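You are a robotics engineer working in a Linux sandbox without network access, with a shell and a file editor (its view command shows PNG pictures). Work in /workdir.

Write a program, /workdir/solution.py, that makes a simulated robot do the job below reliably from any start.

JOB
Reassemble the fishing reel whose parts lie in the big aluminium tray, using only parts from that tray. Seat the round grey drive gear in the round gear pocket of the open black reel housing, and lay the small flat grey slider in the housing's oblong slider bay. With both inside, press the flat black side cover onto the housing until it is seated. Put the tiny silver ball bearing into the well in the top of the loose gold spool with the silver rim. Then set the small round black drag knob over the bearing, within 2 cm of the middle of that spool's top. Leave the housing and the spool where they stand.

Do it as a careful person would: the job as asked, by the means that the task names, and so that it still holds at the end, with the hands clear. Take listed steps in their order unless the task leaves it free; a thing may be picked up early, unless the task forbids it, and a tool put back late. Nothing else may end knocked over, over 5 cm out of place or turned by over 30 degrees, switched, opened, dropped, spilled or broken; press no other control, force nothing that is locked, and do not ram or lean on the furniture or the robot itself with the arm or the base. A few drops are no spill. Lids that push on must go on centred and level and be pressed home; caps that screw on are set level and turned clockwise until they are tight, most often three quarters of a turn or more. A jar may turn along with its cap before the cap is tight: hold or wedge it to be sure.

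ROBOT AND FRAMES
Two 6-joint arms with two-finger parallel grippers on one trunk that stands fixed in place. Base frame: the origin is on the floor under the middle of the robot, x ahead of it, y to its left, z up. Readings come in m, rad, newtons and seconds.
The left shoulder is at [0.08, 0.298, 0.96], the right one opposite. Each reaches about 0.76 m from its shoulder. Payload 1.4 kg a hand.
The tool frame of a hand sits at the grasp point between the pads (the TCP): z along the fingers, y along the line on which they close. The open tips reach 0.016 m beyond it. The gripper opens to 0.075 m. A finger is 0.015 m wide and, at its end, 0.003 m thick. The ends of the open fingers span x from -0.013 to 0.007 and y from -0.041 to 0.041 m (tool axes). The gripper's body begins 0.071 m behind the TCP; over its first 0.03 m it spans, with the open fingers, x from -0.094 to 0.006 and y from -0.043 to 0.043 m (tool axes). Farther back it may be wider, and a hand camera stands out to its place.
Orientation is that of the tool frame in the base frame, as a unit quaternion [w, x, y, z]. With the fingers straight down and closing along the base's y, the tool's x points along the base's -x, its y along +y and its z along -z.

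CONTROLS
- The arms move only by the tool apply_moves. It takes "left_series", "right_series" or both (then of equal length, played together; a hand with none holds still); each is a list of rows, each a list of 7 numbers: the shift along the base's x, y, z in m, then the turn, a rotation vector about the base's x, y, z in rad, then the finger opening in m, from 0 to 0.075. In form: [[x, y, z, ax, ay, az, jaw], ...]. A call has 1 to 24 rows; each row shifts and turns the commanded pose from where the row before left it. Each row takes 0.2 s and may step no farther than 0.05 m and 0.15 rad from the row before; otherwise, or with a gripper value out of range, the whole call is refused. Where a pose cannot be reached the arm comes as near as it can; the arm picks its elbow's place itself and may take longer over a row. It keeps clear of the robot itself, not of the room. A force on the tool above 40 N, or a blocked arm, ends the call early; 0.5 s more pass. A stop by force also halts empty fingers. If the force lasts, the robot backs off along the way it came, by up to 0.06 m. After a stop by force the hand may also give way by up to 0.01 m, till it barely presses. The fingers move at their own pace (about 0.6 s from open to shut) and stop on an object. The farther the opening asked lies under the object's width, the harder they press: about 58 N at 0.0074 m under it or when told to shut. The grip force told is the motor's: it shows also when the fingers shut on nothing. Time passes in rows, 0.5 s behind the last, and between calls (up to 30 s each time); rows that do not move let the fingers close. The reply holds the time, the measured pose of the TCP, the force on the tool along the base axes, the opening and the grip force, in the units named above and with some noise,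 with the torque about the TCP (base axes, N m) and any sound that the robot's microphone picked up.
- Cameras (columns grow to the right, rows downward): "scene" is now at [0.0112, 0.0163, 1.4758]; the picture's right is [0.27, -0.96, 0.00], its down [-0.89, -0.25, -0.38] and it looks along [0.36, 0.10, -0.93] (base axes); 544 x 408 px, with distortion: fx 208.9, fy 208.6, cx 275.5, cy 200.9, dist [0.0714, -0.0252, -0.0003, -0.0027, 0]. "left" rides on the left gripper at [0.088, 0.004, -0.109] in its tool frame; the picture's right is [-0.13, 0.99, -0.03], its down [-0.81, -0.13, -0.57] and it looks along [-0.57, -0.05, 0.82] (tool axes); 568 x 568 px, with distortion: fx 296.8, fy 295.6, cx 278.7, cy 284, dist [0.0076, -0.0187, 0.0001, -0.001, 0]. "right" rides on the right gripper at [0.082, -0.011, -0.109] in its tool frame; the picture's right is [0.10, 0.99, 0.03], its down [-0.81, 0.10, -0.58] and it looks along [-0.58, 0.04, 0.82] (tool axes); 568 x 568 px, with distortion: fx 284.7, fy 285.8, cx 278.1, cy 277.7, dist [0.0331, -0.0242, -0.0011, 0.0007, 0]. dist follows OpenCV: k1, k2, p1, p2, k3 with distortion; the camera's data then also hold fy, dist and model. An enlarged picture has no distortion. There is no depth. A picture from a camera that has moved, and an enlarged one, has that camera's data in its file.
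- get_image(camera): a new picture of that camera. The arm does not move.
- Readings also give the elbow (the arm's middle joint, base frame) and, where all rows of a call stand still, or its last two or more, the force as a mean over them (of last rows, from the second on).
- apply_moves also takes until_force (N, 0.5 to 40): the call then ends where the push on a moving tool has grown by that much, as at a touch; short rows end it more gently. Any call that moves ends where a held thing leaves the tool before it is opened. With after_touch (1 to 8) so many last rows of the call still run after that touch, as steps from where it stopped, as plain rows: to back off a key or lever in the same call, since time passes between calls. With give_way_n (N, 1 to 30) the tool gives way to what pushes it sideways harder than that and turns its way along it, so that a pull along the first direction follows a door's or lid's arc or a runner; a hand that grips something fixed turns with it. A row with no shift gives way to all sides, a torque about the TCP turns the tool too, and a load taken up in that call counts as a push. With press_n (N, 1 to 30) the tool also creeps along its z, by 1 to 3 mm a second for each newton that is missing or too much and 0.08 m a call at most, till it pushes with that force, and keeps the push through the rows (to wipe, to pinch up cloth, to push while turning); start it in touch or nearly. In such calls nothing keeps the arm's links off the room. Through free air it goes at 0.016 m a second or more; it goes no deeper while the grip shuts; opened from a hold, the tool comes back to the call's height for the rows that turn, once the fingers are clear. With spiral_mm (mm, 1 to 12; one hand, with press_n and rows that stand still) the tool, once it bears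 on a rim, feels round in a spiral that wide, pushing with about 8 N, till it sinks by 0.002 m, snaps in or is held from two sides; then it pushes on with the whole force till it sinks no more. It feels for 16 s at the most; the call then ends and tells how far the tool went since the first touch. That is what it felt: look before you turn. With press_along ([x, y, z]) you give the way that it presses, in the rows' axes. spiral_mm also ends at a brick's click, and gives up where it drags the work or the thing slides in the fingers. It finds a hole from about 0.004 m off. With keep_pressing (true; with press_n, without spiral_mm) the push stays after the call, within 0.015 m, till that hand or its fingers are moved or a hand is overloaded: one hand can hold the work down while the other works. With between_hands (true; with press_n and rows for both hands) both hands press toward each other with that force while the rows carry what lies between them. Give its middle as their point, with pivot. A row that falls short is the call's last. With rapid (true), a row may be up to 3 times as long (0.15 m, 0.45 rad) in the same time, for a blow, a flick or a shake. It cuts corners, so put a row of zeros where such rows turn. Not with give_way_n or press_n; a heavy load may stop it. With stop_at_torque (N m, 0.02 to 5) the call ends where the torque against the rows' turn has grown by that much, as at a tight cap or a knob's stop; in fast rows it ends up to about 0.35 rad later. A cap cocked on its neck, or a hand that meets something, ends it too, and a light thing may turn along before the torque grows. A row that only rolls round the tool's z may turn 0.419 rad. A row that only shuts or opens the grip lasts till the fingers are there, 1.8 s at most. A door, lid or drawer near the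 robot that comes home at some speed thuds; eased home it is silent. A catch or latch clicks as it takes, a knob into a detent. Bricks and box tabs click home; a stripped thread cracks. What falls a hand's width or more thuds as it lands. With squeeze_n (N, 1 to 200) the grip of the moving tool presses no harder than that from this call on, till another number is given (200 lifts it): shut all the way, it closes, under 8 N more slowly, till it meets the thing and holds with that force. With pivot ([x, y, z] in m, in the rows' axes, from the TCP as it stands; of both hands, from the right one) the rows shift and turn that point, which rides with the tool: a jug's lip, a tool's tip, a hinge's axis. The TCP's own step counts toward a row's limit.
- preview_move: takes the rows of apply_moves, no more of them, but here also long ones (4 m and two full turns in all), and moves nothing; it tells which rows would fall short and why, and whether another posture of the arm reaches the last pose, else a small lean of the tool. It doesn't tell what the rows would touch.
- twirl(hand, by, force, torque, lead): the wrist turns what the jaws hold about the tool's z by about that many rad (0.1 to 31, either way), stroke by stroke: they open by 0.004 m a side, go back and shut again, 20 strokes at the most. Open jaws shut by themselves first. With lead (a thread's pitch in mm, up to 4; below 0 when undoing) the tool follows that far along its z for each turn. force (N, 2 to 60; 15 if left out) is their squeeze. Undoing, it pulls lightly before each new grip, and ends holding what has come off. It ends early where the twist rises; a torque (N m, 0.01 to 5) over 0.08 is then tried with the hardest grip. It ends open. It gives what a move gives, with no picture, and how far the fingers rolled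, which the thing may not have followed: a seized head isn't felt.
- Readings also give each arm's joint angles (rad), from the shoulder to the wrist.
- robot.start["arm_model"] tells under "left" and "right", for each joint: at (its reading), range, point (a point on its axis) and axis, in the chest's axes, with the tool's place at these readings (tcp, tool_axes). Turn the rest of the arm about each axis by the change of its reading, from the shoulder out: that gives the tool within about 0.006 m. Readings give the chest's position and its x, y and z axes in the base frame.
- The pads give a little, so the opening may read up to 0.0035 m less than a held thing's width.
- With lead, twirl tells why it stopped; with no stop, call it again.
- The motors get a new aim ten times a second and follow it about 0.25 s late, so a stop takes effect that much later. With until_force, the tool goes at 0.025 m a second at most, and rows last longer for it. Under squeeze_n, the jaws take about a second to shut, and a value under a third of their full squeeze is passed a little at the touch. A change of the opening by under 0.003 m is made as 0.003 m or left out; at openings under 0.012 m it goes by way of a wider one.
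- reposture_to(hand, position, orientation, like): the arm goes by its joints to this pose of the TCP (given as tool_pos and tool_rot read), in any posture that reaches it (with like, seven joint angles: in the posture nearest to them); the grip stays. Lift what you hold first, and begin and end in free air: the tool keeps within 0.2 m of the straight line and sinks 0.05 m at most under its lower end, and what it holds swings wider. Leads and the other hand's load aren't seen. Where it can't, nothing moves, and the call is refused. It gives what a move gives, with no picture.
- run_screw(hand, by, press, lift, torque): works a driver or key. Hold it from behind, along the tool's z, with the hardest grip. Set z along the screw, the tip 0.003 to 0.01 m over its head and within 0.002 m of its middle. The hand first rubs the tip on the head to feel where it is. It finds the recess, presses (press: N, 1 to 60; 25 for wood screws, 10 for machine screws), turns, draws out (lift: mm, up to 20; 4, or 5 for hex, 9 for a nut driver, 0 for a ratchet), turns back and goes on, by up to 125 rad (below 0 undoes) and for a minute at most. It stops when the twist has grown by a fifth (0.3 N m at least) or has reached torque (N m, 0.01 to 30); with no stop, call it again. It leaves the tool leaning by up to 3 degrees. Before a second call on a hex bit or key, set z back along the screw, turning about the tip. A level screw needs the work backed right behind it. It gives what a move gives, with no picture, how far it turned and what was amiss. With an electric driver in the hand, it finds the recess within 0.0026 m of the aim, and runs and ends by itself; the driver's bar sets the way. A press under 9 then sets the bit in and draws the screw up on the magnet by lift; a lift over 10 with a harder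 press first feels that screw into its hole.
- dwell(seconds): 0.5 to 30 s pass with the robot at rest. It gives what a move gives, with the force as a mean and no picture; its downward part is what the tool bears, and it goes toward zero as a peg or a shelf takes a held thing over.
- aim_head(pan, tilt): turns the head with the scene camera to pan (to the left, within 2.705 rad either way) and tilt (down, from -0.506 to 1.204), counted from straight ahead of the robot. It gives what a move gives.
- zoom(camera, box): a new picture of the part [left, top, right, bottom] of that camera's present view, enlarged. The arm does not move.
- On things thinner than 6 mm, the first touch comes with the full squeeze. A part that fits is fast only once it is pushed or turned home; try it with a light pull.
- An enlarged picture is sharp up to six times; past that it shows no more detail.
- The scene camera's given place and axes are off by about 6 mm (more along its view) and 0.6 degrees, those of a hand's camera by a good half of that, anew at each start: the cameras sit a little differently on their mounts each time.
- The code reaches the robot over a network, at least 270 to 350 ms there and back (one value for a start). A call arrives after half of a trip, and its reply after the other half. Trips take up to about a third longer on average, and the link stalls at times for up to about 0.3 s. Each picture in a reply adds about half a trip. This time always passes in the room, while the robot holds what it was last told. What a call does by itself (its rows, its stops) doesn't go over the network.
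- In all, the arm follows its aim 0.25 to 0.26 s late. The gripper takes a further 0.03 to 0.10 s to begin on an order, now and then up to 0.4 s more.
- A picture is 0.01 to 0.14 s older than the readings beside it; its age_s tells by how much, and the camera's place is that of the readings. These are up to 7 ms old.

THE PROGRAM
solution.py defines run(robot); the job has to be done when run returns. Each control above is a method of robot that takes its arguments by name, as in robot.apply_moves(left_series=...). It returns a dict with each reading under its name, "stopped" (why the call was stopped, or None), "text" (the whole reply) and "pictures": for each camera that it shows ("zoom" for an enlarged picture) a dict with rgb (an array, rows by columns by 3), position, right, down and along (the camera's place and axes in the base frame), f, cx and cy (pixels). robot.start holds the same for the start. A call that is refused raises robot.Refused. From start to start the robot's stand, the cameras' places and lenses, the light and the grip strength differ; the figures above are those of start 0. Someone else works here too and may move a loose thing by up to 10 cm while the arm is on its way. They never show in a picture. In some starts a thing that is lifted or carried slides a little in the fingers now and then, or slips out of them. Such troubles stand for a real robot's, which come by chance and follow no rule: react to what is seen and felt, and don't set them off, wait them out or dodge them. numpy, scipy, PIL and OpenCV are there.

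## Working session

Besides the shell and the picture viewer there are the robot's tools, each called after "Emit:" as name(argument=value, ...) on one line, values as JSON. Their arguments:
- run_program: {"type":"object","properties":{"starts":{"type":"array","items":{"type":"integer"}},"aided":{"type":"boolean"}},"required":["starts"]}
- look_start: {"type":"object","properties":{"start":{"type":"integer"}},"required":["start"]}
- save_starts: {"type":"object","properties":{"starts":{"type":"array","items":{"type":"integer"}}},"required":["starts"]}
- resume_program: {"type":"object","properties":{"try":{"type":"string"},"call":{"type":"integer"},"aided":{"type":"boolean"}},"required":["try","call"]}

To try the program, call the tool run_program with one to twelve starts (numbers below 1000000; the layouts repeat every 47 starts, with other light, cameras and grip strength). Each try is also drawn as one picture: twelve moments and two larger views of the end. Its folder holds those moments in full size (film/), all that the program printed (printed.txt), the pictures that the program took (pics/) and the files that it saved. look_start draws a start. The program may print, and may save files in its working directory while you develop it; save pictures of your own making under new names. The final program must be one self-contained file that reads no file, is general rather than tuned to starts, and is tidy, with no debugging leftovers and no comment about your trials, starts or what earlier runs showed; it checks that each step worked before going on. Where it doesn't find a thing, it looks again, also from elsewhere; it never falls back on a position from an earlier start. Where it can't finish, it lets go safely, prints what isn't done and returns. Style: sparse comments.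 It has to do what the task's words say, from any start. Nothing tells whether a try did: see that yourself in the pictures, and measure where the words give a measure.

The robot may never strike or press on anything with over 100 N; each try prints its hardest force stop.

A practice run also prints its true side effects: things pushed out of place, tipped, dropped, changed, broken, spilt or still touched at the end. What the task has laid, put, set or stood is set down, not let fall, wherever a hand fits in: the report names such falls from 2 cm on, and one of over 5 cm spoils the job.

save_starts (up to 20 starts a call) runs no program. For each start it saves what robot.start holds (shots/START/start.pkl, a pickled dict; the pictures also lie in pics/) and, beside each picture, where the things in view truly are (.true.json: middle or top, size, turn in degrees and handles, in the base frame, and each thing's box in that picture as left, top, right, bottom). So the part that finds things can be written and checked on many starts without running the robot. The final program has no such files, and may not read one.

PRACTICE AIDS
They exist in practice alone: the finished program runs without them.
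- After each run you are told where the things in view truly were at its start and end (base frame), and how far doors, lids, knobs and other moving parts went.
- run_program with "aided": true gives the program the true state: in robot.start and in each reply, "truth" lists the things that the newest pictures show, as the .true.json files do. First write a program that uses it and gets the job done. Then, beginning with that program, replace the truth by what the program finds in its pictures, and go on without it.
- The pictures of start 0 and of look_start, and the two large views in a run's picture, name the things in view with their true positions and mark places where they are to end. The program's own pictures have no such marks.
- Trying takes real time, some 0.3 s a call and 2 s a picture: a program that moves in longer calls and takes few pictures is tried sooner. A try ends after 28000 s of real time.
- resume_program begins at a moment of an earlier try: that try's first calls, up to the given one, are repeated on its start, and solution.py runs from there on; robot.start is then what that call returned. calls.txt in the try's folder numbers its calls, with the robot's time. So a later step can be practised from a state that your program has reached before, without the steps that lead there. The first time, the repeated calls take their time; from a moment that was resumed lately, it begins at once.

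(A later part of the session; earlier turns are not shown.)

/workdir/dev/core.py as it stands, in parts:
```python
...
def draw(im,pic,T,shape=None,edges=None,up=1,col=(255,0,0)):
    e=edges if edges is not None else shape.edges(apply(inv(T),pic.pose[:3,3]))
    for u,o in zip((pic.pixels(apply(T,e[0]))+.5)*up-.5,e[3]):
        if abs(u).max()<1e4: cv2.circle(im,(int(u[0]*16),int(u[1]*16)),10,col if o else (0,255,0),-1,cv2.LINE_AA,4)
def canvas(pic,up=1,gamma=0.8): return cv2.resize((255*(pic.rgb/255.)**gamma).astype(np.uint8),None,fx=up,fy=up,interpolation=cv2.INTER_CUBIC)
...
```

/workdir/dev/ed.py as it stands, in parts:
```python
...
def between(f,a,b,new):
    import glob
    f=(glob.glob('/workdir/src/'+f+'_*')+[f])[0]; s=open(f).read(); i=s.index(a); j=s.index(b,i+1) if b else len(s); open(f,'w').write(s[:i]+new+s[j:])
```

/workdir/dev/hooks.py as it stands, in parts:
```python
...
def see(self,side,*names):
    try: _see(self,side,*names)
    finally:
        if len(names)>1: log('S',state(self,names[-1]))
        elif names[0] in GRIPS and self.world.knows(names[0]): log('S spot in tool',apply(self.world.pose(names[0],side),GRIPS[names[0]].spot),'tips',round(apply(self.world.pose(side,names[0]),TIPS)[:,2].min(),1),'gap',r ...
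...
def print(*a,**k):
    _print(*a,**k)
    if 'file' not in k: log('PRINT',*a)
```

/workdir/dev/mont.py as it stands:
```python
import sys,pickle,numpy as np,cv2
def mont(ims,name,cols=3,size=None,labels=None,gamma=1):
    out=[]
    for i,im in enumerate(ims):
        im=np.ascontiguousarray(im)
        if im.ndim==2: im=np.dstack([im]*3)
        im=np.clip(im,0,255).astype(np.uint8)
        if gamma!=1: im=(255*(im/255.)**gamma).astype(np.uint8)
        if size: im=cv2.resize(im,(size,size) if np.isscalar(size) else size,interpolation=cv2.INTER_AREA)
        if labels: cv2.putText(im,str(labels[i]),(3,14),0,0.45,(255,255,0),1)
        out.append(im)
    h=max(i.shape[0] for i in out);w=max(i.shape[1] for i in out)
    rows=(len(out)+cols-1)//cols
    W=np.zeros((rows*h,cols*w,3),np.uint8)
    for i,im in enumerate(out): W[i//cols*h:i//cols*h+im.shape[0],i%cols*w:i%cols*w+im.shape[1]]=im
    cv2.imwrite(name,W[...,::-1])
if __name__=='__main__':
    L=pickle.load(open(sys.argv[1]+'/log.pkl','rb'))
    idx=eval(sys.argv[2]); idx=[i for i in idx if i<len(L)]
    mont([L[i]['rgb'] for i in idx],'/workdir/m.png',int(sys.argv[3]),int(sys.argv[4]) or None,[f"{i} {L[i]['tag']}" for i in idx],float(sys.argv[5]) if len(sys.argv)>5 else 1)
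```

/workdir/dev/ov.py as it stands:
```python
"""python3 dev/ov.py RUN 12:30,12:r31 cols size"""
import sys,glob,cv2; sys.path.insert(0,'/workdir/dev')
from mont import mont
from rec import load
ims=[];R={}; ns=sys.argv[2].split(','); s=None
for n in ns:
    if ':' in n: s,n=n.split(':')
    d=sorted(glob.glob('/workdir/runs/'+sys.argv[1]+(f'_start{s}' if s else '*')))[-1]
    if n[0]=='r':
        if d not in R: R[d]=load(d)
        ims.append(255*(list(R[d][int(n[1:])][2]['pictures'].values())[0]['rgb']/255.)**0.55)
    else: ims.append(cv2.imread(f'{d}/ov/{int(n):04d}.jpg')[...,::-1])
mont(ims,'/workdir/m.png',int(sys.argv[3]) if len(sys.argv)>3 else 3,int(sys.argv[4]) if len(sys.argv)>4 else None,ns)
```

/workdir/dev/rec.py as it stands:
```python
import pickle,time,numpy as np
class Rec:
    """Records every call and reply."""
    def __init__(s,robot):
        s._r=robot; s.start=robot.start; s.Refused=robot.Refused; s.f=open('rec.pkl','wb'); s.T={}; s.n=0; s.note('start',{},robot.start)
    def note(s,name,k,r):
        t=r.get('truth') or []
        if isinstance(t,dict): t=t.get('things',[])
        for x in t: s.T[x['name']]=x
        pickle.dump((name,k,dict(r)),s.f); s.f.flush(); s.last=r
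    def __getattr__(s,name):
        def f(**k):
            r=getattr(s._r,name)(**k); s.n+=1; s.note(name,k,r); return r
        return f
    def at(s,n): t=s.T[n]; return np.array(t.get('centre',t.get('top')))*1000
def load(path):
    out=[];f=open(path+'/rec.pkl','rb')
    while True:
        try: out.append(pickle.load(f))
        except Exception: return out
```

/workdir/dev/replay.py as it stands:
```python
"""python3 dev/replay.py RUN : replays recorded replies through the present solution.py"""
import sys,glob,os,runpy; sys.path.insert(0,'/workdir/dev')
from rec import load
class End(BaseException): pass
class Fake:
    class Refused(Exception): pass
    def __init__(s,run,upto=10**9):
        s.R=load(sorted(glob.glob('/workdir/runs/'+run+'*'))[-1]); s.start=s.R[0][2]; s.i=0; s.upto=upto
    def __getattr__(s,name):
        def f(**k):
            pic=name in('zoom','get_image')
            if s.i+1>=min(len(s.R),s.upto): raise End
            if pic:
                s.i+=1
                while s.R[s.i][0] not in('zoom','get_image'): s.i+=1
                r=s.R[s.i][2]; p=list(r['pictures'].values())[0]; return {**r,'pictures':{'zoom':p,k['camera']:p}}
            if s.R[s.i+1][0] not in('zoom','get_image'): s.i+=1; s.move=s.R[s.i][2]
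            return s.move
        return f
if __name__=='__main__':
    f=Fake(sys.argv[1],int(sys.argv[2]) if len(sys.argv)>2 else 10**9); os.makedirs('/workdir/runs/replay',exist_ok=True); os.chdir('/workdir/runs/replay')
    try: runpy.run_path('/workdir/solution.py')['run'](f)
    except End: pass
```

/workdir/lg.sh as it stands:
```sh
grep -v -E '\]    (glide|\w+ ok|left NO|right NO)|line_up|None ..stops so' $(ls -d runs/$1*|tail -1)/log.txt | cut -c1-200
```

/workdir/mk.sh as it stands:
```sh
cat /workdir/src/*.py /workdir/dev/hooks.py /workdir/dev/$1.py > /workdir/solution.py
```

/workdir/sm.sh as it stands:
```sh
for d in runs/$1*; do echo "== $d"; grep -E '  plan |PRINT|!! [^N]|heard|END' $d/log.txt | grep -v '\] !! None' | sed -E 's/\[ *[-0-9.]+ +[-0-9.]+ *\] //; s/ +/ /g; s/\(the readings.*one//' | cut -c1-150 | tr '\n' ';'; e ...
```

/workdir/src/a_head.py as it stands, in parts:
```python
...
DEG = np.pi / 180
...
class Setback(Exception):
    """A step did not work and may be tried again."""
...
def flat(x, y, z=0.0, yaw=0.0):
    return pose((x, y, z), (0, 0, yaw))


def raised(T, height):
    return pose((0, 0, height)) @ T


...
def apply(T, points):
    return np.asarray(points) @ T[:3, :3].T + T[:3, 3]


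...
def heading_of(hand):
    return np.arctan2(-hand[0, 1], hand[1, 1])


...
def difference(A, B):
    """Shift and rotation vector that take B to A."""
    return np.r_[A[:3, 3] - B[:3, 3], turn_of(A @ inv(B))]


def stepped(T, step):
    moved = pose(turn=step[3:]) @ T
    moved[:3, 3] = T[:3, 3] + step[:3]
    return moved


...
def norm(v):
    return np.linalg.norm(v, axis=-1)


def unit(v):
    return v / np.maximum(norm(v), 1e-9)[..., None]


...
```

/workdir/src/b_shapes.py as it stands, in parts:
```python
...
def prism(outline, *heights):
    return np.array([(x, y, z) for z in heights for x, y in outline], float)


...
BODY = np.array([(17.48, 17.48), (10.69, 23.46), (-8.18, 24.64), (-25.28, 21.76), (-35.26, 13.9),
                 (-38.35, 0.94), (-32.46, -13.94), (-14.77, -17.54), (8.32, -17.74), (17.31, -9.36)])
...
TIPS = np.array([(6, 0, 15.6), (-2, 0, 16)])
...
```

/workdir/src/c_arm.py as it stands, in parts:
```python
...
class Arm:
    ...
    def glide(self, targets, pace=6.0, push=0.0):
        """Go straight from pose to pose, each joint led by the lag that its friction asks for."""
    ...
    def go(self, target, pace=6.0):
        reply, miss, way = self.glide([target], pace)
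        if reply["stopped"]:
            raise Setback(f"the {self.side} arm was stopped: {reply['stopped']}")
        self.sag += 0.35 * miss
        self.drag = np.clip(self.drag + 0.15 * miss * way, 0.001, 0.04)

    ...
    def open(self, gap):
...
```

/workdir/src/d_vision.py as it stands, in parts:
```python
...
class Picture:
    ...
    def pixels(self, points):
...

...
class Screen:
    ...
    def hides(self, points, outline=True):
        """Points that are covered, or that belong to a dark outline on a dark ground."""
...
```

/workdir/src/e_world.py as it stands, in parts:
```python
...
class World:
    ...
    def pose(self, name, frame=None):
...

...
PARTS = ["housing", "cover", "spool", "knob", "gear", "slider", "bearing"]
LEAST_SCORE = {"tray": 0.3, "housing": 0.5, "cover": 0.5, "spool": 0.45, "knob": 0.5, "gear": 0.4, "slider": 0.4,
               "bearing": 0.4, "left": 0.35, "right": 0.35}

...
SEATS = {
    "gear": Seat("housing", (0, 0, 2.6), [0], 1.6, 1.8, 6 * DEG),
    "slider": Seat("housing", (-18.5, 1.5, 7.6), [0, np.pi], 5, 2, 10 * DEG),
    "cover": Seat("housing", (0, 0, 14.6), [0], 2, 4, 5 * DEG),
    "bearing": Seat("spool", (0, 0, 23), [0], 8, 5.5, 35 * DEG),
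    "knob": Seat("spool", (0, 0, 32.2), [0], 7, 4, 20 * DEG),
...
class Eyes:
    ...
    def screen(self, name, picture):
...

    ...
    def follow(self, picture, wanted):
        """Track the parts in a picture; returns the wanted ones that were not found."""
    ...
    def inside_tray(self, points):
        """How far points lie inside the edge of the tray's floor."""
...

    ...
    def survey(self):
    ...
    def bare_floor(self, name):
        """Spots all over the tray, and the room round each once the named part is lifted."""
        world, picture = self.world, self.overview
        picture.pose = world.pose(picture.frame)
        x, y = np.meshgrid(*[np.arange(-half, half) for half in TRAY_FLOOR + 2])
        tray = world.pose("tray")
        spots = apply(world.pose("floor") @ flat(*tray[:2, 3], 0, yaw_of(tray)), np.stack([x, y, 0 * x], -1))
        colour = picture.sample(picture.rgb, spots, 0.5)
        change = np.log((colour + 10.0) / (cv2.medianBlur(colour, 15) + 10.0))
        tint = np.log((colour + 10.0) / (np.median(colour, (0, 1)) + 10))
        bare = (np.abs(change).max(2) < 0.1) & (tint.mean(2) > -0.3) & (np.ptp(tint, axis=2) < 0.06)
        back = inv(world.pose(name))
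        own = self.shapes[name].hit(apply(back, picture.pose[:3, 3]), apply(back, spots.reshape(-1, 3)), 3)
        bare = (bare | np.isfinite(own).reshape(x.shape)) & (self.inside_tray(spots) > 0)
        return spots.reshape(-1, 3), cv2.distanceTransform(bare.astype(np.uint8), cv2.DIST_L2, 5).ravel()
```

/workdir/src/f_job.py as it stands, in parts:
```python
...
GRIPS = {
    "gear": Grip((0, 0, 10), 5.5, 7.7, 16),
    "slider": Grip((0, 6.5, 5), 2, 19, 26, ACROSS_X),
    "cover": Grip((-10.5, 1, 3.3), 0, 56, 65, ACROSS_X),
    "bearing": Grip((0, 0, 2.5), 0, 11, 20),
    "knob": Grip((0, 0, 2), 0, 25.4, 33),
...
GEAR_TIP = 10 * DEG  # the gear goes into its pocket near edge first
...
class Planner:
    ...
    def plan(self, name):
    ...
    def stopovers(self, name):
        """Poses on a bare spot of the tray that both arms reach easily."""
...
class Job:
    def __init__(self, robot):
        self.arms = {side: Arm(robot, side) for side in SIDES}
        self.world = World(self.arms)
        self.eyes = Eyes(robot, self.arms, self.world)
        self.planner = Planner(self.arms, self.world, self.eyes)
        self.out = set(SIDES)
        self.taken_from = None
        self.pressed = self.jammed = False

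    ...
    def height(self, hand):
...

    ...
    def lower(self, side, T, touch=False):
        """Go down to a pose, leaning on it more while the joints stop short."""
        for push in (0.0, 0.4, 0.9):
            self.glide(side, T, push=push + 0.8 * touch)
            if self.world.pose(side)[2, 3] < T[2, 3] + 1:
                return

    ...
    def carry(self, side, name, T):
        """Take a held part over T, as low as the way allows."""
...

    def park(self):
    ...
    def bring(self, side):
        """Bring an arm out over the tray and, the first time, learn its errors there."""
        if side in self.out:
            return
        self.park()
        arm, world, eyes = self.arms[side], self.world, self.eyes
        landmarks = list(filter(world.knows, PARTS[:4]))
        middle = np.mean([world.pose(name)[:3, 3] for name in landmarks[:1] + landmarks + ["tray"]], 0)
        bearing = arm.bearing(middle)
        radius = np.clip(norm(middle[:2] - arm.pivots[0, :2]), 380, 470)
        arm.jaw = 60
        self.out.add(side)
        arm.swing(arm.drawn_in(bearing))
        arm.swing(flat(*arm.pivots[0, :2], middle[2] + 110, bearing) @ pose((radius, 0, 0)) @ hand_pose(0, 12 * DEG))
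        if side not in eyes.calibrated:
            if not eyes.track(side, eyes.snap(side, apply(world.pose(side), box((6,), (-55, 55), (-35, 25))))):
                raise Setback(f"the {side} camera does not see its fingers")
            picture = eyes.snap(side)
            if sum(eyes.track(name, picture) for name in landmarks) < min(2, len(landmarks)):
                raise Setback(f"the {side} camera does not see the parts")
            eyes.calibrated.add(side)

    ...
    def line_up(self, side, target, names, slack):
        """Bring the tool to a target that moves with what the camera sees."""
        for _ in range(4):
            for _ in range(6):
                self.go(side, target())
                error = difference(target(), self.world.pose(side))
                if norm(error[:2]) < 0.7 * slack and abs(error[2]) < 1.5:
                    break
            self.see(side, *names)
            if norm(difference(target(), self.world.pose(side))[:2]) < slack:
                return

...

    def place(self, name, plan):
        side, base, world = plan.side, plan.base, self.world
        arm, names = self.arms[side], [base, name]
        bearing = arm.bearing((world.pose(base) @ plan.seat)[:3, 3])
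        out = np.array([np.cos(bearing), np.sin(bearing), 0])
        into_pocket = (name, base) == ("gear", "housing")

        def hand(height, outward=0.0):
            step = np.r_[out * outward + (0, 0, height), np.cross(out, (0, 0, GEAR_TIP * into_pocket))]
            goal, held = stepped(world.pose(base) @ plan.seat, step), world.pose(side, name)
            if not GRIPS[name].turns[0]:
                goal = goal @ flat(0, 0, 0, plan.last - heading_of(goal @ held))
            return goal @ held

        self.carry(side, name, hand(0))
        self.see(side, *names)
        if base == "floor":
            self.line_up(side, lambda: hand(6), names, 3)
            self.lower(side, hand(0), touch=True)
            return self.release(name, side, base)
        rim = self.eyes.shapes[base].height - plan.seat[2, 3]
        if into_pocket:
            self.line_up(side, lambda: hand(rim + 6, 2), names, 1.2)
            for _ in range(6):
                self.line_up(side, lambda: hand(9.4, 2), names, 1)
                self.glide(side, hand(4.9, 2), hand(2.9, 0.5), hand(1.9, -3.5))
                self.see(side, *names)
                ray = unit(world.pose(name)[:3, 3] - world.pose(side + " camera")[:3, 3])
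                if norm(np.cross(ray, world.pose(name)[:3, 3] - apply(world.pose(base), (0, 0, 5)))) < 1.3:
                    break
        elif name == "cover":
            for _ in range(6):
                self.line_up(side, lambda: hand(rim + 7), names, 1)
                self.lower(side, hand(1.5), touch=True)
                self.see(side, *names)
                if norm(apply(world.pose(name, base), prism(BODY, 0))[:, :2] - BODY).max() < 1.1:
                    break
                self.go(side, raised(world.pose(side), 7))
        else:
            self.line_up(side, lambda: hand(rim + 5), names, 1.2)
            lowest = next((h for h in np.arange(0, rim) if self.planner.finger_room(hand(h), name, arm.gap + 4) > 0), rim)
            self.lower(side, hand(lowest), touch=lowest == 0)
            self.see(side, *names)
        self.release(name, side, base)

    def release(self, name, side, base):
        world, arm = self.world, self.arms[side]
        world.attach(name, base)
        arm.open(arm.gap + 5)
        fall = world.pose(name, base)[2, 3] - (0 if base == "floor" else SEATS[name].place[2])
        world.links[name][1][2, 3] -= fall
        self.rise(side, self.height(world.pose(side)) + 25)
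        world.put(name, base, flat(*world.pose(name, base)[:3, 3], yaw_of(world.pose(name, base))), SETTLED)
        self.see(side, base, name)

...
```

```bash
cd /workdir && L=runs/027_start3/log.txt; awk -F'[][]' '($2>=24&&$2<=41)||($2>=141&&$2<=151)' $L | grep -E 'glide|\] S |\] R |release' | sed -E 's/ +/ /g; s/ mid \[[^]]*\] yaw/ yaw/' | cut -c1-150; python3 dev/ov.py 027 3:34,3:37,3:148,3:151,21:56,12:21 3 500
```

```text
[24] S spot in tool [ 3.1 -0.4 11.9] tips 5.4 gap 6.6
[25] glide [-0. -0. 4.9] err [-0.5 -0.9 -1.4] F [ 0.3 -0.1 -2.5] gap 6.6
[26] glide [-20.4 161.9 5.1] err [ 0.1 0.6 -0.1] F [-3.3 -2.5 0.7] gap 6.6
[27] S gear at [-0. -0.1 26.6] yaw 151.5 tilt 9.8 | true mid [ 1.4 -0.4 34.6] yaw 68 tilt 10 base [527. 12. 757.4] -118.0
[28] glide [ 1.6 1.1 -3.3] err [ 0.7 -0.9 -0.6] F [-4.9 -3.1 0.7] gap 6.6
[29] S gear at [-1.7 1. 22.7] yaw 151.7 tilt 9.8 | true mid [-0.5 0.9 30.6] yaw 68 tilt 10 base [527. 12. 757.4] -118.0
[30] glide [ -0.3 0.5 -10.6] err [-0.3 0.4 0.3] F [ 0.3 -0.9 1.2] gap 6.6
[31] S gear at [-1.8 1. 12.4] yaw 151.7 tilt 9.6 | true mid [ 0. 0. 20.6] yaw 68 tilt 10 base [527. 12. 757.4] -118.0
[32] glide [-3.9 -4.6 -7.9] err [4.9 1.9 2.8] F [ 5.2 3.7 -1.1] gap 6.6
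[33] S gear at [-1.3 0.6 5.6] yaw 152.1 tilt 10.7 | true mid [ 0. 0. 13.6] yaw 68 tilt 12 base [527. 12. 757.4] -118.0
[33] release gear right housing t=173
[35] glide [-0.2 -0.1 24.6] err [ 0.2 0.8 -0.7] F [ 0.5 -0.2 -2.7] gap 11.6
[36] S gear at [-2.3 1. 5.2] yaw 152.2 tilt 11.2 | true mid [ 0. 0. 13.6] yaw 68 tilt 11 base [527. 12. 757.4] -118.0
[37] glide [-0.1 -0.1 5.7] err [0.1 0.3 0.1] F [-0.1 0.8 -1.5] gap 11.6
[38] glide [-0.2 -0.1 29.5] err [-0.5 -1. -1. ] F [ 0.4 -1.1 -3.6] gap 11.6
[41] R False housing gear at [-1.5 0.7 5.7] yaw 152.2 tilt 11.2 | true mid [ 0. 0. 13.6] yaw 68 tilt 11 base [527. 12. 757.4] -118.0
[141] S slider at [-19.7 0.8 42.5] yaw 180.0 tilt 0.1 | true mid [-19.7 0.5 46.6] yaw -179 tilt 1 base [522. 15. 757.4] -119.0
[142] glide [ -1.4 -3.7 -20.4] err [1.3 0.5 2.6] F [0.2 0.4 1.7] gap 19.2
[143] glide [-1.3 -0.4 -2.6] err [0.2 0.8 1.5] F [-3.6 2.9 0.1] gap 19.2
[144] glide [-0.2 -0.8 -1.5] err [ 0.4 0.7 -1.4] F [-0.4 0.3 -1.1] gap 19.2
[145] S slider at [-19.1 1.4 20.4] yaw 180.0 tilt 0.1 | true mid [-18.8 1. 23.6] yaw -179 tilt 0 base [522. 15. 757.4] -119.0
[146] glide [-0.2 -0.4 -4.9] err [0.4 0.3 2.1] F [-3.3 3. 0.8] gap 19.2
[147] glide [-0.4 -0.3 -2.1] err [-0.8 0.8 -0.5] F [ 1.8 -0.9 1. ] gap 19.2
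[148] S slider at [-19.1 0.7 15.5] yaw 179.9 tilt 0.1 | true mid [-18.8 1. 19.6] yaw -179 tilt 1 base [522. 15. 757.4] -119.0
[148] release slider left housing t=578
[150] glide [ 0.1 -0. 25. ] err [0.9 0.5 0.1] F [ 0.1 0.1 -1.5] gap 24.1
[151] S slider at [-19.6 11.9 10.4] yaw -177.4 tilt 18.6 | true mid [-18.5 13.3 18.6] yaw -174 tilt 35 base [521. 1. 757.4] -129.0[ WARN:0@0.008] global loadsave.cpp:275 findDecoder imread_('/workdir/runs/027_start3/ov/0034.jpg'): can't open/read file: check file path/integrity
Traceback (most recent call last):
  File "/workdir/dev/ov.py", line 12, in <module>
    else: ims.append(cv2.imread(f'{d}/ov/{int(n):04d}.jpg')[...,::-1])
                     ~~~~~~~~~~~~~~~~~~~~~~~~~~~~~~~~~~~~~~^^^^^^^^^^
TypeError: 'NoneType' object is not subscriptable
```

View /workdir/m.png

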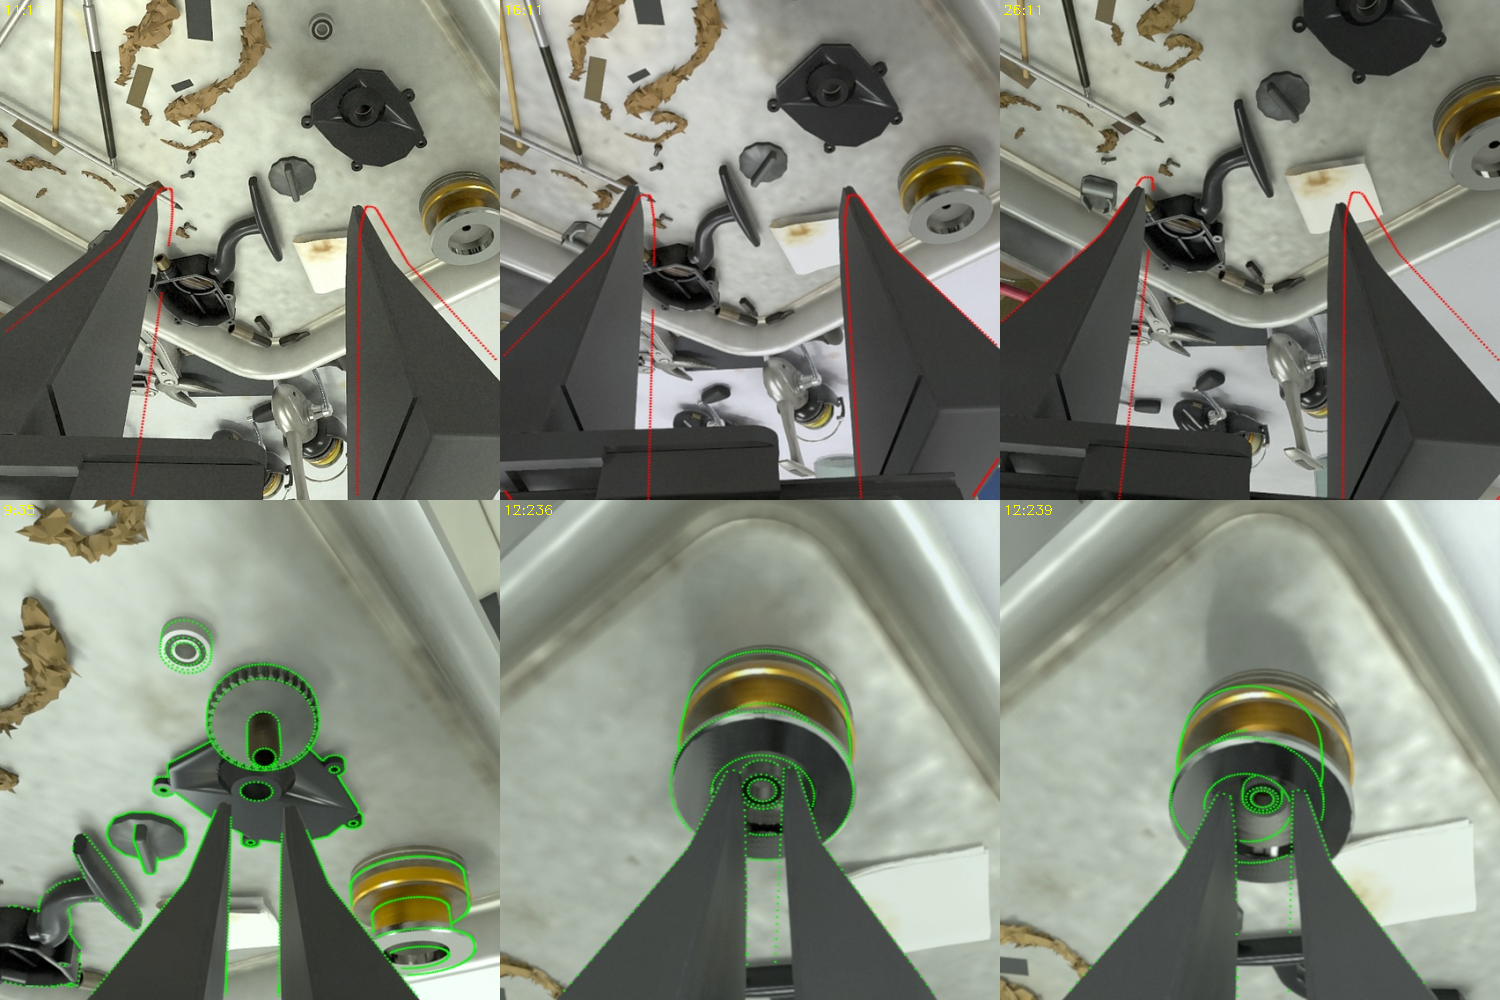

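```bash
cd /workdir && python3 dev/ov.py 027 3:r33,3:r36,3:r148,3:r151,21:r56,12:r21 3 500
```

```text
(no output)
```

View /workdir/m.png

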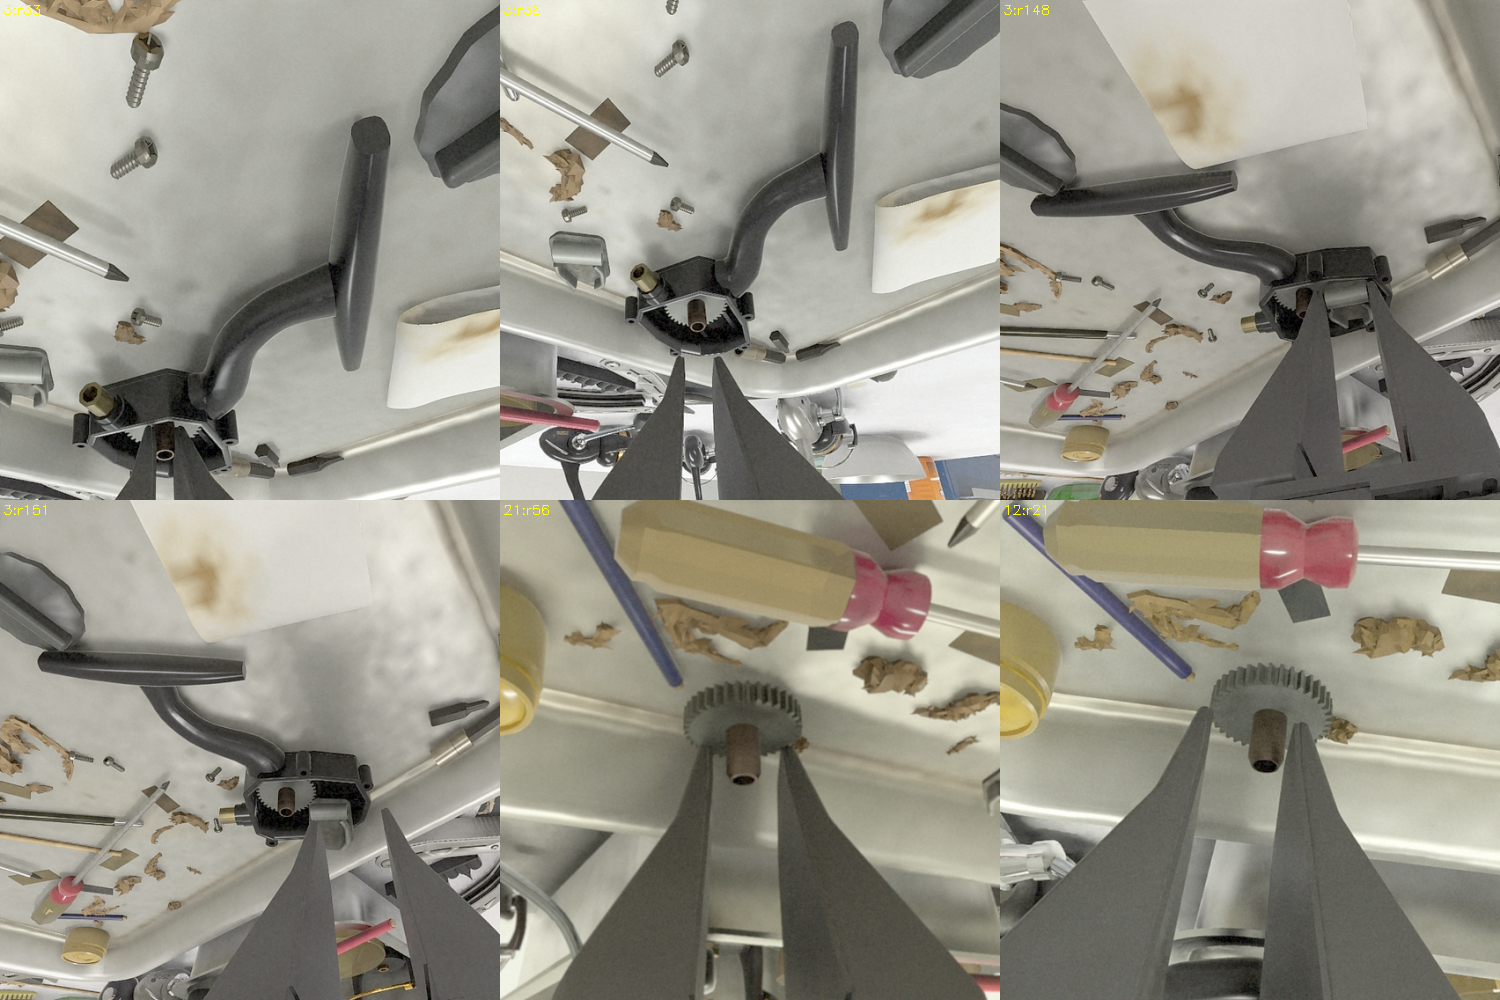

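```bash
cd /workdir && cat > dev/tr.py <<'E'
"""python3 dev/tr.py RUN from to names side"""
import sys,glob; sys.path.insert(0,'/workdir/dev')
from rec import load
import numpy as np
R=load(sorted(glob.glob('/workdir/runs/'+sys.argv[1]))[-1]); s=sys.argv[5]
for i in range(int(sys.argv[2]),int(sys.argv[3])+1):
    n,k,r=R[i]
    print(i,n[:5],len(k.get(s+'_series',[])),(np.array(r[s+'_tool_pos'])*1000).round(1),'gap',r[s+'_finger_gap'],r[s+'_grasp_force'],*[f"{t['name'][-6:]} {[round(v*1000) for v in t.get('centre',t.get('top'))]} y{t['yaw']:.0f} t{t.get('tilt')}" for t in r.get('truth',[]) if any(a in t['name'] for a in sys.argv[4].split(','))])
E
python3 dev/tr.py 027_start3 147 151 'n slider,reel housing,drive gear' left; python3 dev/tr.py 027_start12 20 23 'drive gear' right; sh lg.sh 027_start3 | awk -F'[][]' '$2>=130&&$2<=139' | cut -c1-100;  python3 dev/tr.py 027_start21 42 46 'drive gear,reel housing' right
```

```text
147 apply 5 [522.8  33.1 791.8] gap 0.0192 21.3 e gear [522, 15, 769] y-50 t0 slider [532, 31, 777] y62 t1 ousing [499, 11, 766] y-119 t0
20 apply 9 [ 462.4 -142.2  790.5] gap 0.0164 0.0 e gear [474, -143, 769] y159 t0
[130] S spot in tool [10.8  3.  40.7] tips 30.4 gap 25.0
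[132]    housing NO sc 0.49 sh 0.31 d [-0.6  0.1  0.4  0.3  0.   0.1]
[132] S spot in tool [ 5.   0.1 22.4] tips 11.3 gap 25.0
[134] S spot in tool [ 1.9 -0.4 12.7] tips 1.1 gap 25.0
[136]    housing NO sc 0.43 sh 0.27 d [-0.2 -0.1  0.   0.3  0.  -0. ]
[136] S spot in tool [ 1.3  0.2 12.8] tips 1.0 gap 19.2
[138] S spot in tool [ 1.3  0.2 12.7] tips 0.9 gap 19.2
[138] place slider t=547Traceback (most recent call last):
  File "/workdir/dev/tr.py", line 8, in <module>
    print(i,n[:5],len(k.get(s+'_series',[])),(np.array(r[s+'_tool_pos'])*1000).round(1),'gap',r[s+'_finger_gap'],r[s+'_grasp_force'],*[f"{t['name'][-6:]} {[round(v*1000) for v in t.get('centre',t.get('top'))]} y{t['yaw']:.0f} t{t.get('tilt')}" for t in r.get('truth',[]) if any(a in t['name'] for a in sys.argv[4].split(','))])
                                                       ~^^^^^^^^^^^^^^^
KeyError: 'left_tool_pos'
Traceback (most recent call last):
  File "/workdir/dev/tr.py", line 8, in <module>
    print(i,n[:5],len(k.get(s+'_series',[])),(np.array(r[s+'_tool_pos'])*1000).round(1),'gap',r[s+'_finger_gap'],r[s+'_grasp_force'],*[f"{t['name'][-6:]} {[round(v*1000) for v in t.get('centre',t.get('top'))]} y{t['yaw']:.0f} t{t.get('tilt')}" for t in r.get('truth',[]) if any(a in t['name'] for a in sys.argv[4].split(','))])
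                                                       ~^^^^^^^^^^^^^^^
KeyError: 'right_tool_pos'
Traceback (most recent call last):
  File "/workdir/dev/tr.py", line 8, in <module>
    print(i,n[:5],len(k.get(s+'_series',[])),(np.array(r[s+'_tool_pos'])*1000).round(1),'gap',r[s+'_finger_gap'],r[s+'_grasp_force'],*[f"{t['name'][-6:]} {[round(v*1000) for v in t.get('centre',t.get('top'))]} y{t['yaw']:.0f} t{t.get('tilt')}" for t in r.get('truth',[]) if any(a in t['name'] for a in sys.argv[4].split(','))])
                                                       ~^^^^^^^^^^^^^^^
KeyError: 'right_tool_pos'
```

```bash
cd /workdir && sed -i "s/^    n,k,r=R\[i\]/    n,k,r=R[i]\n    if s+'_tool_pos' not in r: continue/" dev/tr.py; python3 dev/tr.py 027_start3 147 152 'n slider,reel housing,drive gear' left; python3 dev/tr.py 027_start12 20 23 'drive gear' right; python3 dev/tr.py 027_start21 42 47 'drive gear,reel housing' right
```

```text
147 apply 5 [522.8  33.1 791.8] gap 0.0192 21.3 e gear [522, 15, 769] y-50 t0 slider [532, 31, 777] y62 t1 ousing [499, 11, 766] y-119 t0
149 apply 4 [522.1  31.9 793.2] gap 0.0241 0.1 e gear [521, 0, 769] y40 t0 slider [543, 7, 776] y57 t35 ousing [497, 1, 766] y-129 t0
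150 apply 8 [523.   32.3 818.3] gap 0.0241 0.1 e gear [521, 0, 769] y40 t0 slider [543, 7, 776] y57 t35 ousing [497, 1, 766] y-129 t0
152 apply 8 [523.8  32.5 845.2] gap 0.0241 0.1 e gear [521, 0, 769] y40 t0 slider [543, 7, 776] y57 t35 ousing [497, 1, 766] y-129 t0
20 apply 9 [ 462.4 -142.2  790.5] gap 0.0164 0.0 e gear [474, -143, 769] y159 t0
22 apply 8 [ 462.4 -141.4  791.7] gap 0.001 0.1 e gear [474, -146, 769] y159 t0
23 apply 8 [ 461.7 -141.5  823.8] gap 0.001 0.0 e gear [474, -146, 769] y159 t0
43 apply 17 [586.2 -26.9 799.1] gap 0.0163 0.1 e gear [583, -21, 763] y114 t0 ousing [526, 129, 763] y-110 t0
45 apply 5 [591.6 -17.1 802.6] gap 0.0163 0.0 e gear [583, -21, 763] y114 t0 ousing [526, 129, 763] y-110 t0
47 apply 7 [590.5 -15.9 792.6] gap 0.0163 0.0 e gear [583, -21, 763] y114 t0 ousing [526, 129, 763] y-110 t0
```

```bash
cd /workdir && sh lg.sh 027_start12 | awk -F'[][]' '$2>=27&&$2<=44' | grep -E 'S |  plan' | cut -c1-100; python3 dev/tr.py 027_start12 36 44 'drive gear' right; sh sm.sh 027_start12; sh sm.sh 027_start7; for s in 026_start1 026_start5 027_start7 027_start12; do grep -B1 -E 'release (slider|gear|bear|knob)' runs/$s/log.txt | grep '\] S' | sed -E 's/ +/ /g; s/ mid \[[^]]*\] yaw/ yaw/; s/ base.*//'; done; grep -h '^\[...\] S cover' runs/027_start12/log.txt | sed -E 's/ +/ /g; s/ mid \[[^]]*\] yaw/ yaw/'
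```

```text
[27]   plan 4.0 right housing [0. 0.] [24.  -9.6 37.5]
[31] S spot in tool [23.2  0.9 56.1] tips 54.0 gap 15.7
[33] S spot in tool [13.7  1.1 36.2] tips 32.0 gap 15.7
[35] S spot in tool [ 7.9  0.2 25.1] tips 19.4 gap 15.7
[37] S spot in tool [ 2.8 -0.3 11.7] tips 5.1 gap 15.7
[39] S spot in tool [ 1.6 -3.  11.3] tips 4.2 gap 6.6
[41] S spot in tool [ 1.7 -3.  11. ] tips 4.0 gap 6.6
[44] S gear at [-2.7 -0.3 27.9] mid [-1.3 -0.8 36.1] yaw 165.4 tilt 10.2 | true mid [-1.7 -1.1 35.6]
36 apply 9 [ 464.  -142.8  789.4] gap 0.0157 0.0 e gear [474, -146, 769] y159 t0
38 apply 8 [ 463.7 -143.   788.3] gap 0.0066 37.2 e gear [474, -149, 769] y159 t0
40 apply 7 [ 463.6 -143.2  811.2] gap 0.0066 37.4 e gear [473, -149, 791] y159 t0
42 apply 5 [ 464.6 -142.5  814.9] gap 0.0066 37.4 e gear [474, -148, 794] y159 t0
43 apply 16 [460.4  18.7 816. ] gap 0.0066 36.8 e gear [473, 20, 796] y-154 t10
== runs/027_start12
[8] plan 4.0 right housing [ 24. -10.6 36.5];[22] PRINT Setback: the fingers did not close on the gear.;[27] plan 4.0 right housing [24. -9.6 37.5];[73] plan 1.0 left housing [ 12. -34.1 -34.2];[131] plan 3.8 left housing [ 20. 25.8 -32. ];[167] plan 0.7 left housing [ 8. -5.2 -31.6];[212] plan 0.0 left spool [ 4. -53.9 -38.3];[257] PRINT Setback: the spool was not found.;[274] PRINT Setback: the spool was not found.;[293] PRINT Setback: the right camera does not see its fingers.;[307] PRINT Setback: the right camera does not see its fingers.;[326] PRINT Setback: the right camera does not see its fingers.;[340] PRINT Setback: the right camera does not see its fingers.;[359] PRINT Setback: the right camera does not see its fingers.;[361] PRINT Not done, these parts are not fitted: bearing, knob;[361] END t=1417;
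== runs/027_start7
[8] plan 3.8 right housing [24. 11.1 41.9];[45] plan 5.6 left housing [ 0. -142.5 -21.8];[77] plan 0.6 left housing [ 8. 4.1 -22.9];[121] press [-0.1 0.2 -2.6 -0. -0.1 0. ] [ 2.6 -1.3 16.7] ['heard: snap'];[127] plan 0.0 left spool [ 8. -48.9 -32.1];[159] plan 0.0 left spool [ 8. -36.2 -32.4];[192] PRINT The reel is assembled.;[192] END t=1091;
[33] S gear at [ 1.5 -0.7 5.8] yaw 143.1 tilt 10.2 | true mid [ 1.7 -1.4 13.6] yaw 90 tilt 12
[71] S slider at [-18.6 1.2 12. ] yaw -0.3 tilt 4.6 | true mid [-18.8 0.4 16.6] yaw 0 tilt 1
[159] S bearing at [-0.6 0.3 32. ] yaw 14.2 tilt 0.1 | true mid [-1. 0. 34.1] yaw 19 tilt 0
[288] S knob at [ 0.2 -0.4 35.7] yaw -36.6 tilt 0.2 | true mid [ 0. 0. 38.1] yaw -140 tilt 7
[36] S gear at [ 1.9 -0.8 5.6] yaw 157.4 tilt 9.8 | true mid [ 1.3 -0.5 13.6] yaw -142 tilt 11
[72] S slider at [-17.8 -0.5 12.6] yaw -0.1 tilt 0.5 | true mid [-18.4 -0.8 16.6] yaw 0 tilt 1
[158] S bearing at [ 0. -1.4 30.6] yaw 15.5 tilt 0.4 | true mid [-1. 0. 33.1] yaw 172 tilt 1
[195] S knob at [ 0.3 -0.1 36.7] yaw -53.5 tilt 0.5 | true mid [ 1. -1. 38.1] yaw 7 tilt 14
[37] S gear at [-0.1 -0.2 6.4] yaw 142.7 tilt 10.3 | true mid [ 0. 0. 13.6] yaw -110 tilt 10
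[70] S slider at [-18.7 2.6 17.7] yaw -179.8 tilt 0.3 | true mid [-18.2 2.4 20.6] yaw -179 tilt 1
[152] S bearing at [ 0.2 -0.4 31.3] yaw 12.0 tilt 0.3 | true mid [ 0. 0. 33.1] yaw -153 tilt 1
[185] S knob at [ 1.5 -0.5 33.9] yaw -68.1 tilt 0.3 | true mid [ 3. -1. 37.1] yaw 21 tilt 1
[65] S gear at [-0.9 -0.1 5.9] yaw 165.3 tilt 10.6 | true mid [ 0.5 -0.8 13.6] yaw -31 tilt 11
[124] S gear at [-0.7 -1.7 6.9] yaw 160.7 tilt 10.4 | true mid [-0.6 -2.8 13.6] yaw -31 tilt 11
[160] S slider at [-18.6 0.7 15.5] yaw 179.8 tilt 0.2 | true mid [-18. 0.2 19.6] yaw -180 tilt 1
[236] S bearing at [-2. 1.7 29.1] yaw 21.7 tilt 0.1 | true mid [-2. 1. 31.1] yaw 14 tilt 1
[186] S cover at [ 0.1 1.5 26.5] yaw 0.0 tilt 0.5 | true mid [-9.9 4.3 30.6] yaw 0 tilt 0 base [469. 19. 760.4] -123.0
[189] S cover at [ 0.3 -0. 24.5] yaw -0.0 tilt 0.2 | true mid [-10.2 2.9 28.6] yaw 0 tilt 0 base [469. 19. 760.4] -123.0
[191] S cover at [ 0.3 -0.1 16.4] yaw -0.3 tilt 0.1 | true mid [-10.2 3.1 20.6] yaw 0 tilt 0 base [468. 20. 760.4] -122.0
[194] S cover at [ 0.1 0.2 16.2] yaw 0.1 tilt 0.3 | true mid [-11. 2.5 20.6] yaw 0 tilt 0 base [468. 20. 760.4] -122.0
[203] S cover at [ 0.2 0. 16.3] yaw 0.2 tilt 0.2 | true mid [-11. 2.5 20.6] yaw 0 tilt 0 base [468. 20. 760.4] -122.0
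[205] S cover at [ 0.2 0.1 16.3] yaw 0.2 tilt 0.1 | true mid [-10.2 3.1 20.6] yaw 0 tilt 0 base [468. 20. 760.4] -122.0
[208] S cover at [ 0.1 0.1 14.7] yaw -0.0 tilt 0.1 | true mid [-11.1 2.4 19.6] yaw 1 tilt 0 base [468. 20. 760.4] -123.0
```

```bash
cd /workdir && python3 - <<'E'
from dev.ed import *
sub('e','"spool": 0.45','"spool": 0.55')
sub('e','"left": 0.35, "right": 0.35','"left": 0.55, "right": 0.55')
sub('e','[0, np.pi], 5, 2, 10 * DEG','[0, np.pi], 9, 2, 12 * DEG')
sub('e','''        bare = (bare | np.isfinite(own).reshape(x.shape)) & (self.inside_tray(spots) > 0)
''','''        taken = self.screen(name, picture).hides(spots.reshape(-1, 3), False)
        bare = (bare | np.isfinite(own).reshape(x.shape)) & ~taken.reshape(x.shape) & (self.inside_tray(spots) > 0)
''')
sub('f','for push in (0.0, 0.4, 0.9):','for push in (0.0, 0.4, 1.0, 2.0, 3.0):')
sub('f','''            if norm(difference(target(), self.world.pose(side))[:2]) < slack:
''','''            error = difference(target(), self.world.pose(side))
            if norm(error[:2]) < slack and abs(error[2]) < 2.5:
''')
sub('f','''        radius = np.clip(norm(middle[:2] - arm.pivots[0, :2]), 380, 470)
''','''        radius = np.clip(norm(middle[:2] - arm.pivots[0, :2]), 380, 470) + next(self.shifts)
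''')
sub('f','''        self.taken_from = None
''','''        self.shifts = itertools.cycle((0, -25, 10, -12))
        self.taken_from = None
''')
between('f','    def place(self','    def release(self','''    def place(self, name, plan):
        side, base, world = plan.side, plan.base, self.world
        bearing = self.arms[side].bearing((world.pose(base) @ plan.seat)[:3, 3])
        out = np.array([np.cos(bearing), np.sin(bearing), 0])
        into_pocket = (name, base) == ("gear", "housing")

        def hand(height, outward=0.0):
            step = np.r_[out * outward + (0, 0, height), np.cross(out, (0, 0, GEAR_TIP * into_pocket))]
            goal, held = stepped(world.pose(base) @ plan.seat, step), world.pose(side, name)
            if not GRIPS[name].turns[0]:
                goal = goal @ flat(0, 0, 0, plan.last - heading_of(goal @ held))
            return goal @ held

        self.carry(side, name, hand(0))
        self.see(side, base, name)
        if base == "floor" or name == "knob":
            self.line_up(side, lambda: hand(6), [base, name], 3 if base == "floor" else 1.2)
            self.lower(side, hand(0.5), touch=True)
        elif name == "gear":
            self.sink_gear(side, hand, out)
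        elif name == "cover":
            self.land_cover(side, hand)
        else:
            self.hold_in_mouth(side, hand, name, base)
        self.release(name, side, base)

    def sink_gear(self, side, hand, out):
        """Dip the gear's near edge into the pocket and draw it against the wall, so the far edge can follow."""
        world, names = self.world, ["housing", "gear"]
        self.line_up(side, lambda: hand(20.5, 2), names, 1.2)
        for _ in range(6):
            self.line_up(side, lambda: hand(9.4, 2), names, 1)
            self.glide(side, hand(4.9, 2), hand(2.9, 0.5), hand(1.9, -3.5))
            for inward in (3.5, 4.5, 5.5, 7):
                if difference(world.pose(side), hand(0))[:3] @ out < -1.5:
                    break
                self.glide(side, hand(2.2, -inward))
            self.see(side, *names)
            ray = unit(world.pose("gear")[:3, 3] - world.pose(side + " camera")[:3, 3])
            if norm(np.cross(ray, world.pose("gear")[:3, 3] - apply(world.pose("housing"), (0, 0, 5.2)))) < 1.3:
                return

    def land_cover(self, side, hand):
        names = ["housing", "cover"]
        for _ in range(6):
            self.line_up(side, lambda: hand(9.5), names, 1)
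            self.lower(side, hand(2), touch=True)
            self.see(side, *names)
            if norm(apply(self.world.pose("cover", "housing"), prism(BODY, 0))[:, :2] - BODY).max() < 1.1:
                return
            self.go(side, raised(self.world.pose(side), 7))
        raise Setback("the cover does not come to lie square on the housing")

    def hold_in_mouth(self, side, hand, name, base):
        """Stop with the fingertips just over the rim: below it they would wedge as they open."""
        top = self.eyes.shapes[base].height
        rim = top - SEATS[name].place[2]
        tips = apply(self.world.pose(side, name), TIPS)[:, 2].min()
        self.line_up(side, lambda: hand(rim + max(1.5, 3.2 - tips)), [base, name], 1.5)
        for _ in range(4):
            if self.height(self.world.pose(side)) > top + 1.5:
                return
            self.go(side, raised(self.world.pose(side), 2.5))
        raise Setback(f"the fingers are stuck in the {base}")

''')
E
python3 - <<'E'
from dev.core import *
from replay import Fake
ims=[]
for r,n in (('027_start9','gear'),('027_start3','slider'),('027_start21','gear'),('018','cover')):
    f=Fake(r); j=Job(f); j.park(); e=j.eyes; e.survey(); p=e.overview
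    sp,room=e.bare_floor(n); im=canvas(p,1.4)
    for u in p.pixels(sp[room==0])*1.4:
        if 0<u[1]<im.shape[0] and 0<u[0]<im.shape[1]: im[int(u[1]),int(u[0])]=(255,0,0)
    for T in j.planner.stopovers(n)[:1]: draw(im,p,j.world.pose('floor')@T,e.shapes[n],up=1.4,col=(0,0,255))
    ims.append(cv2.resize(im,(760,572)))
cv2.imwrite('m.png',np.vstack([np.hstack(ims[:2]),np.hstack(ims[2:])])[...,::-1])
E
sh mk.sh t_all; for s in 9 11 12 16 21 26 3; do python3 dev/replay.py 027_start$s 13 >/dev/null; grep -E '^\[11\] +(left|right)' runs/replay/log.txt; done
```

```text
[11]    right ok sc 0.78 sh 0.55 d [-1.7 -0.2  0.7  0.3 -0.7 -0.1]
[11]    right ok sc 0.66 sh 0.55 d [-0.  -4.5  0.1  0.2 -0.4 -0.3]
[11]    right ok sc 0.63 sh 0.48 d [ 5.9 -3.3 -2.7  0.6 -0.   0.3]
[11]    right ok sc 0.72 sh 0.59 d [ 2.1 -3.7  0.8  0.2 -0.4 -0.2]
[11]    right ok sc 0.76 sh 0.58 d [-3.2 -2.7  3.4  0.2 -0.5  0.4]
[11]    right ok sc 0.74 sh 0.55 d [-3.2 -4.3  1.7  0.3 -0.7 -0.4]
[11]    right ok sc 0.69 sh 0.46 d [ 5.  -2.1 -1.4  0.3 -0.2  0.6]
```

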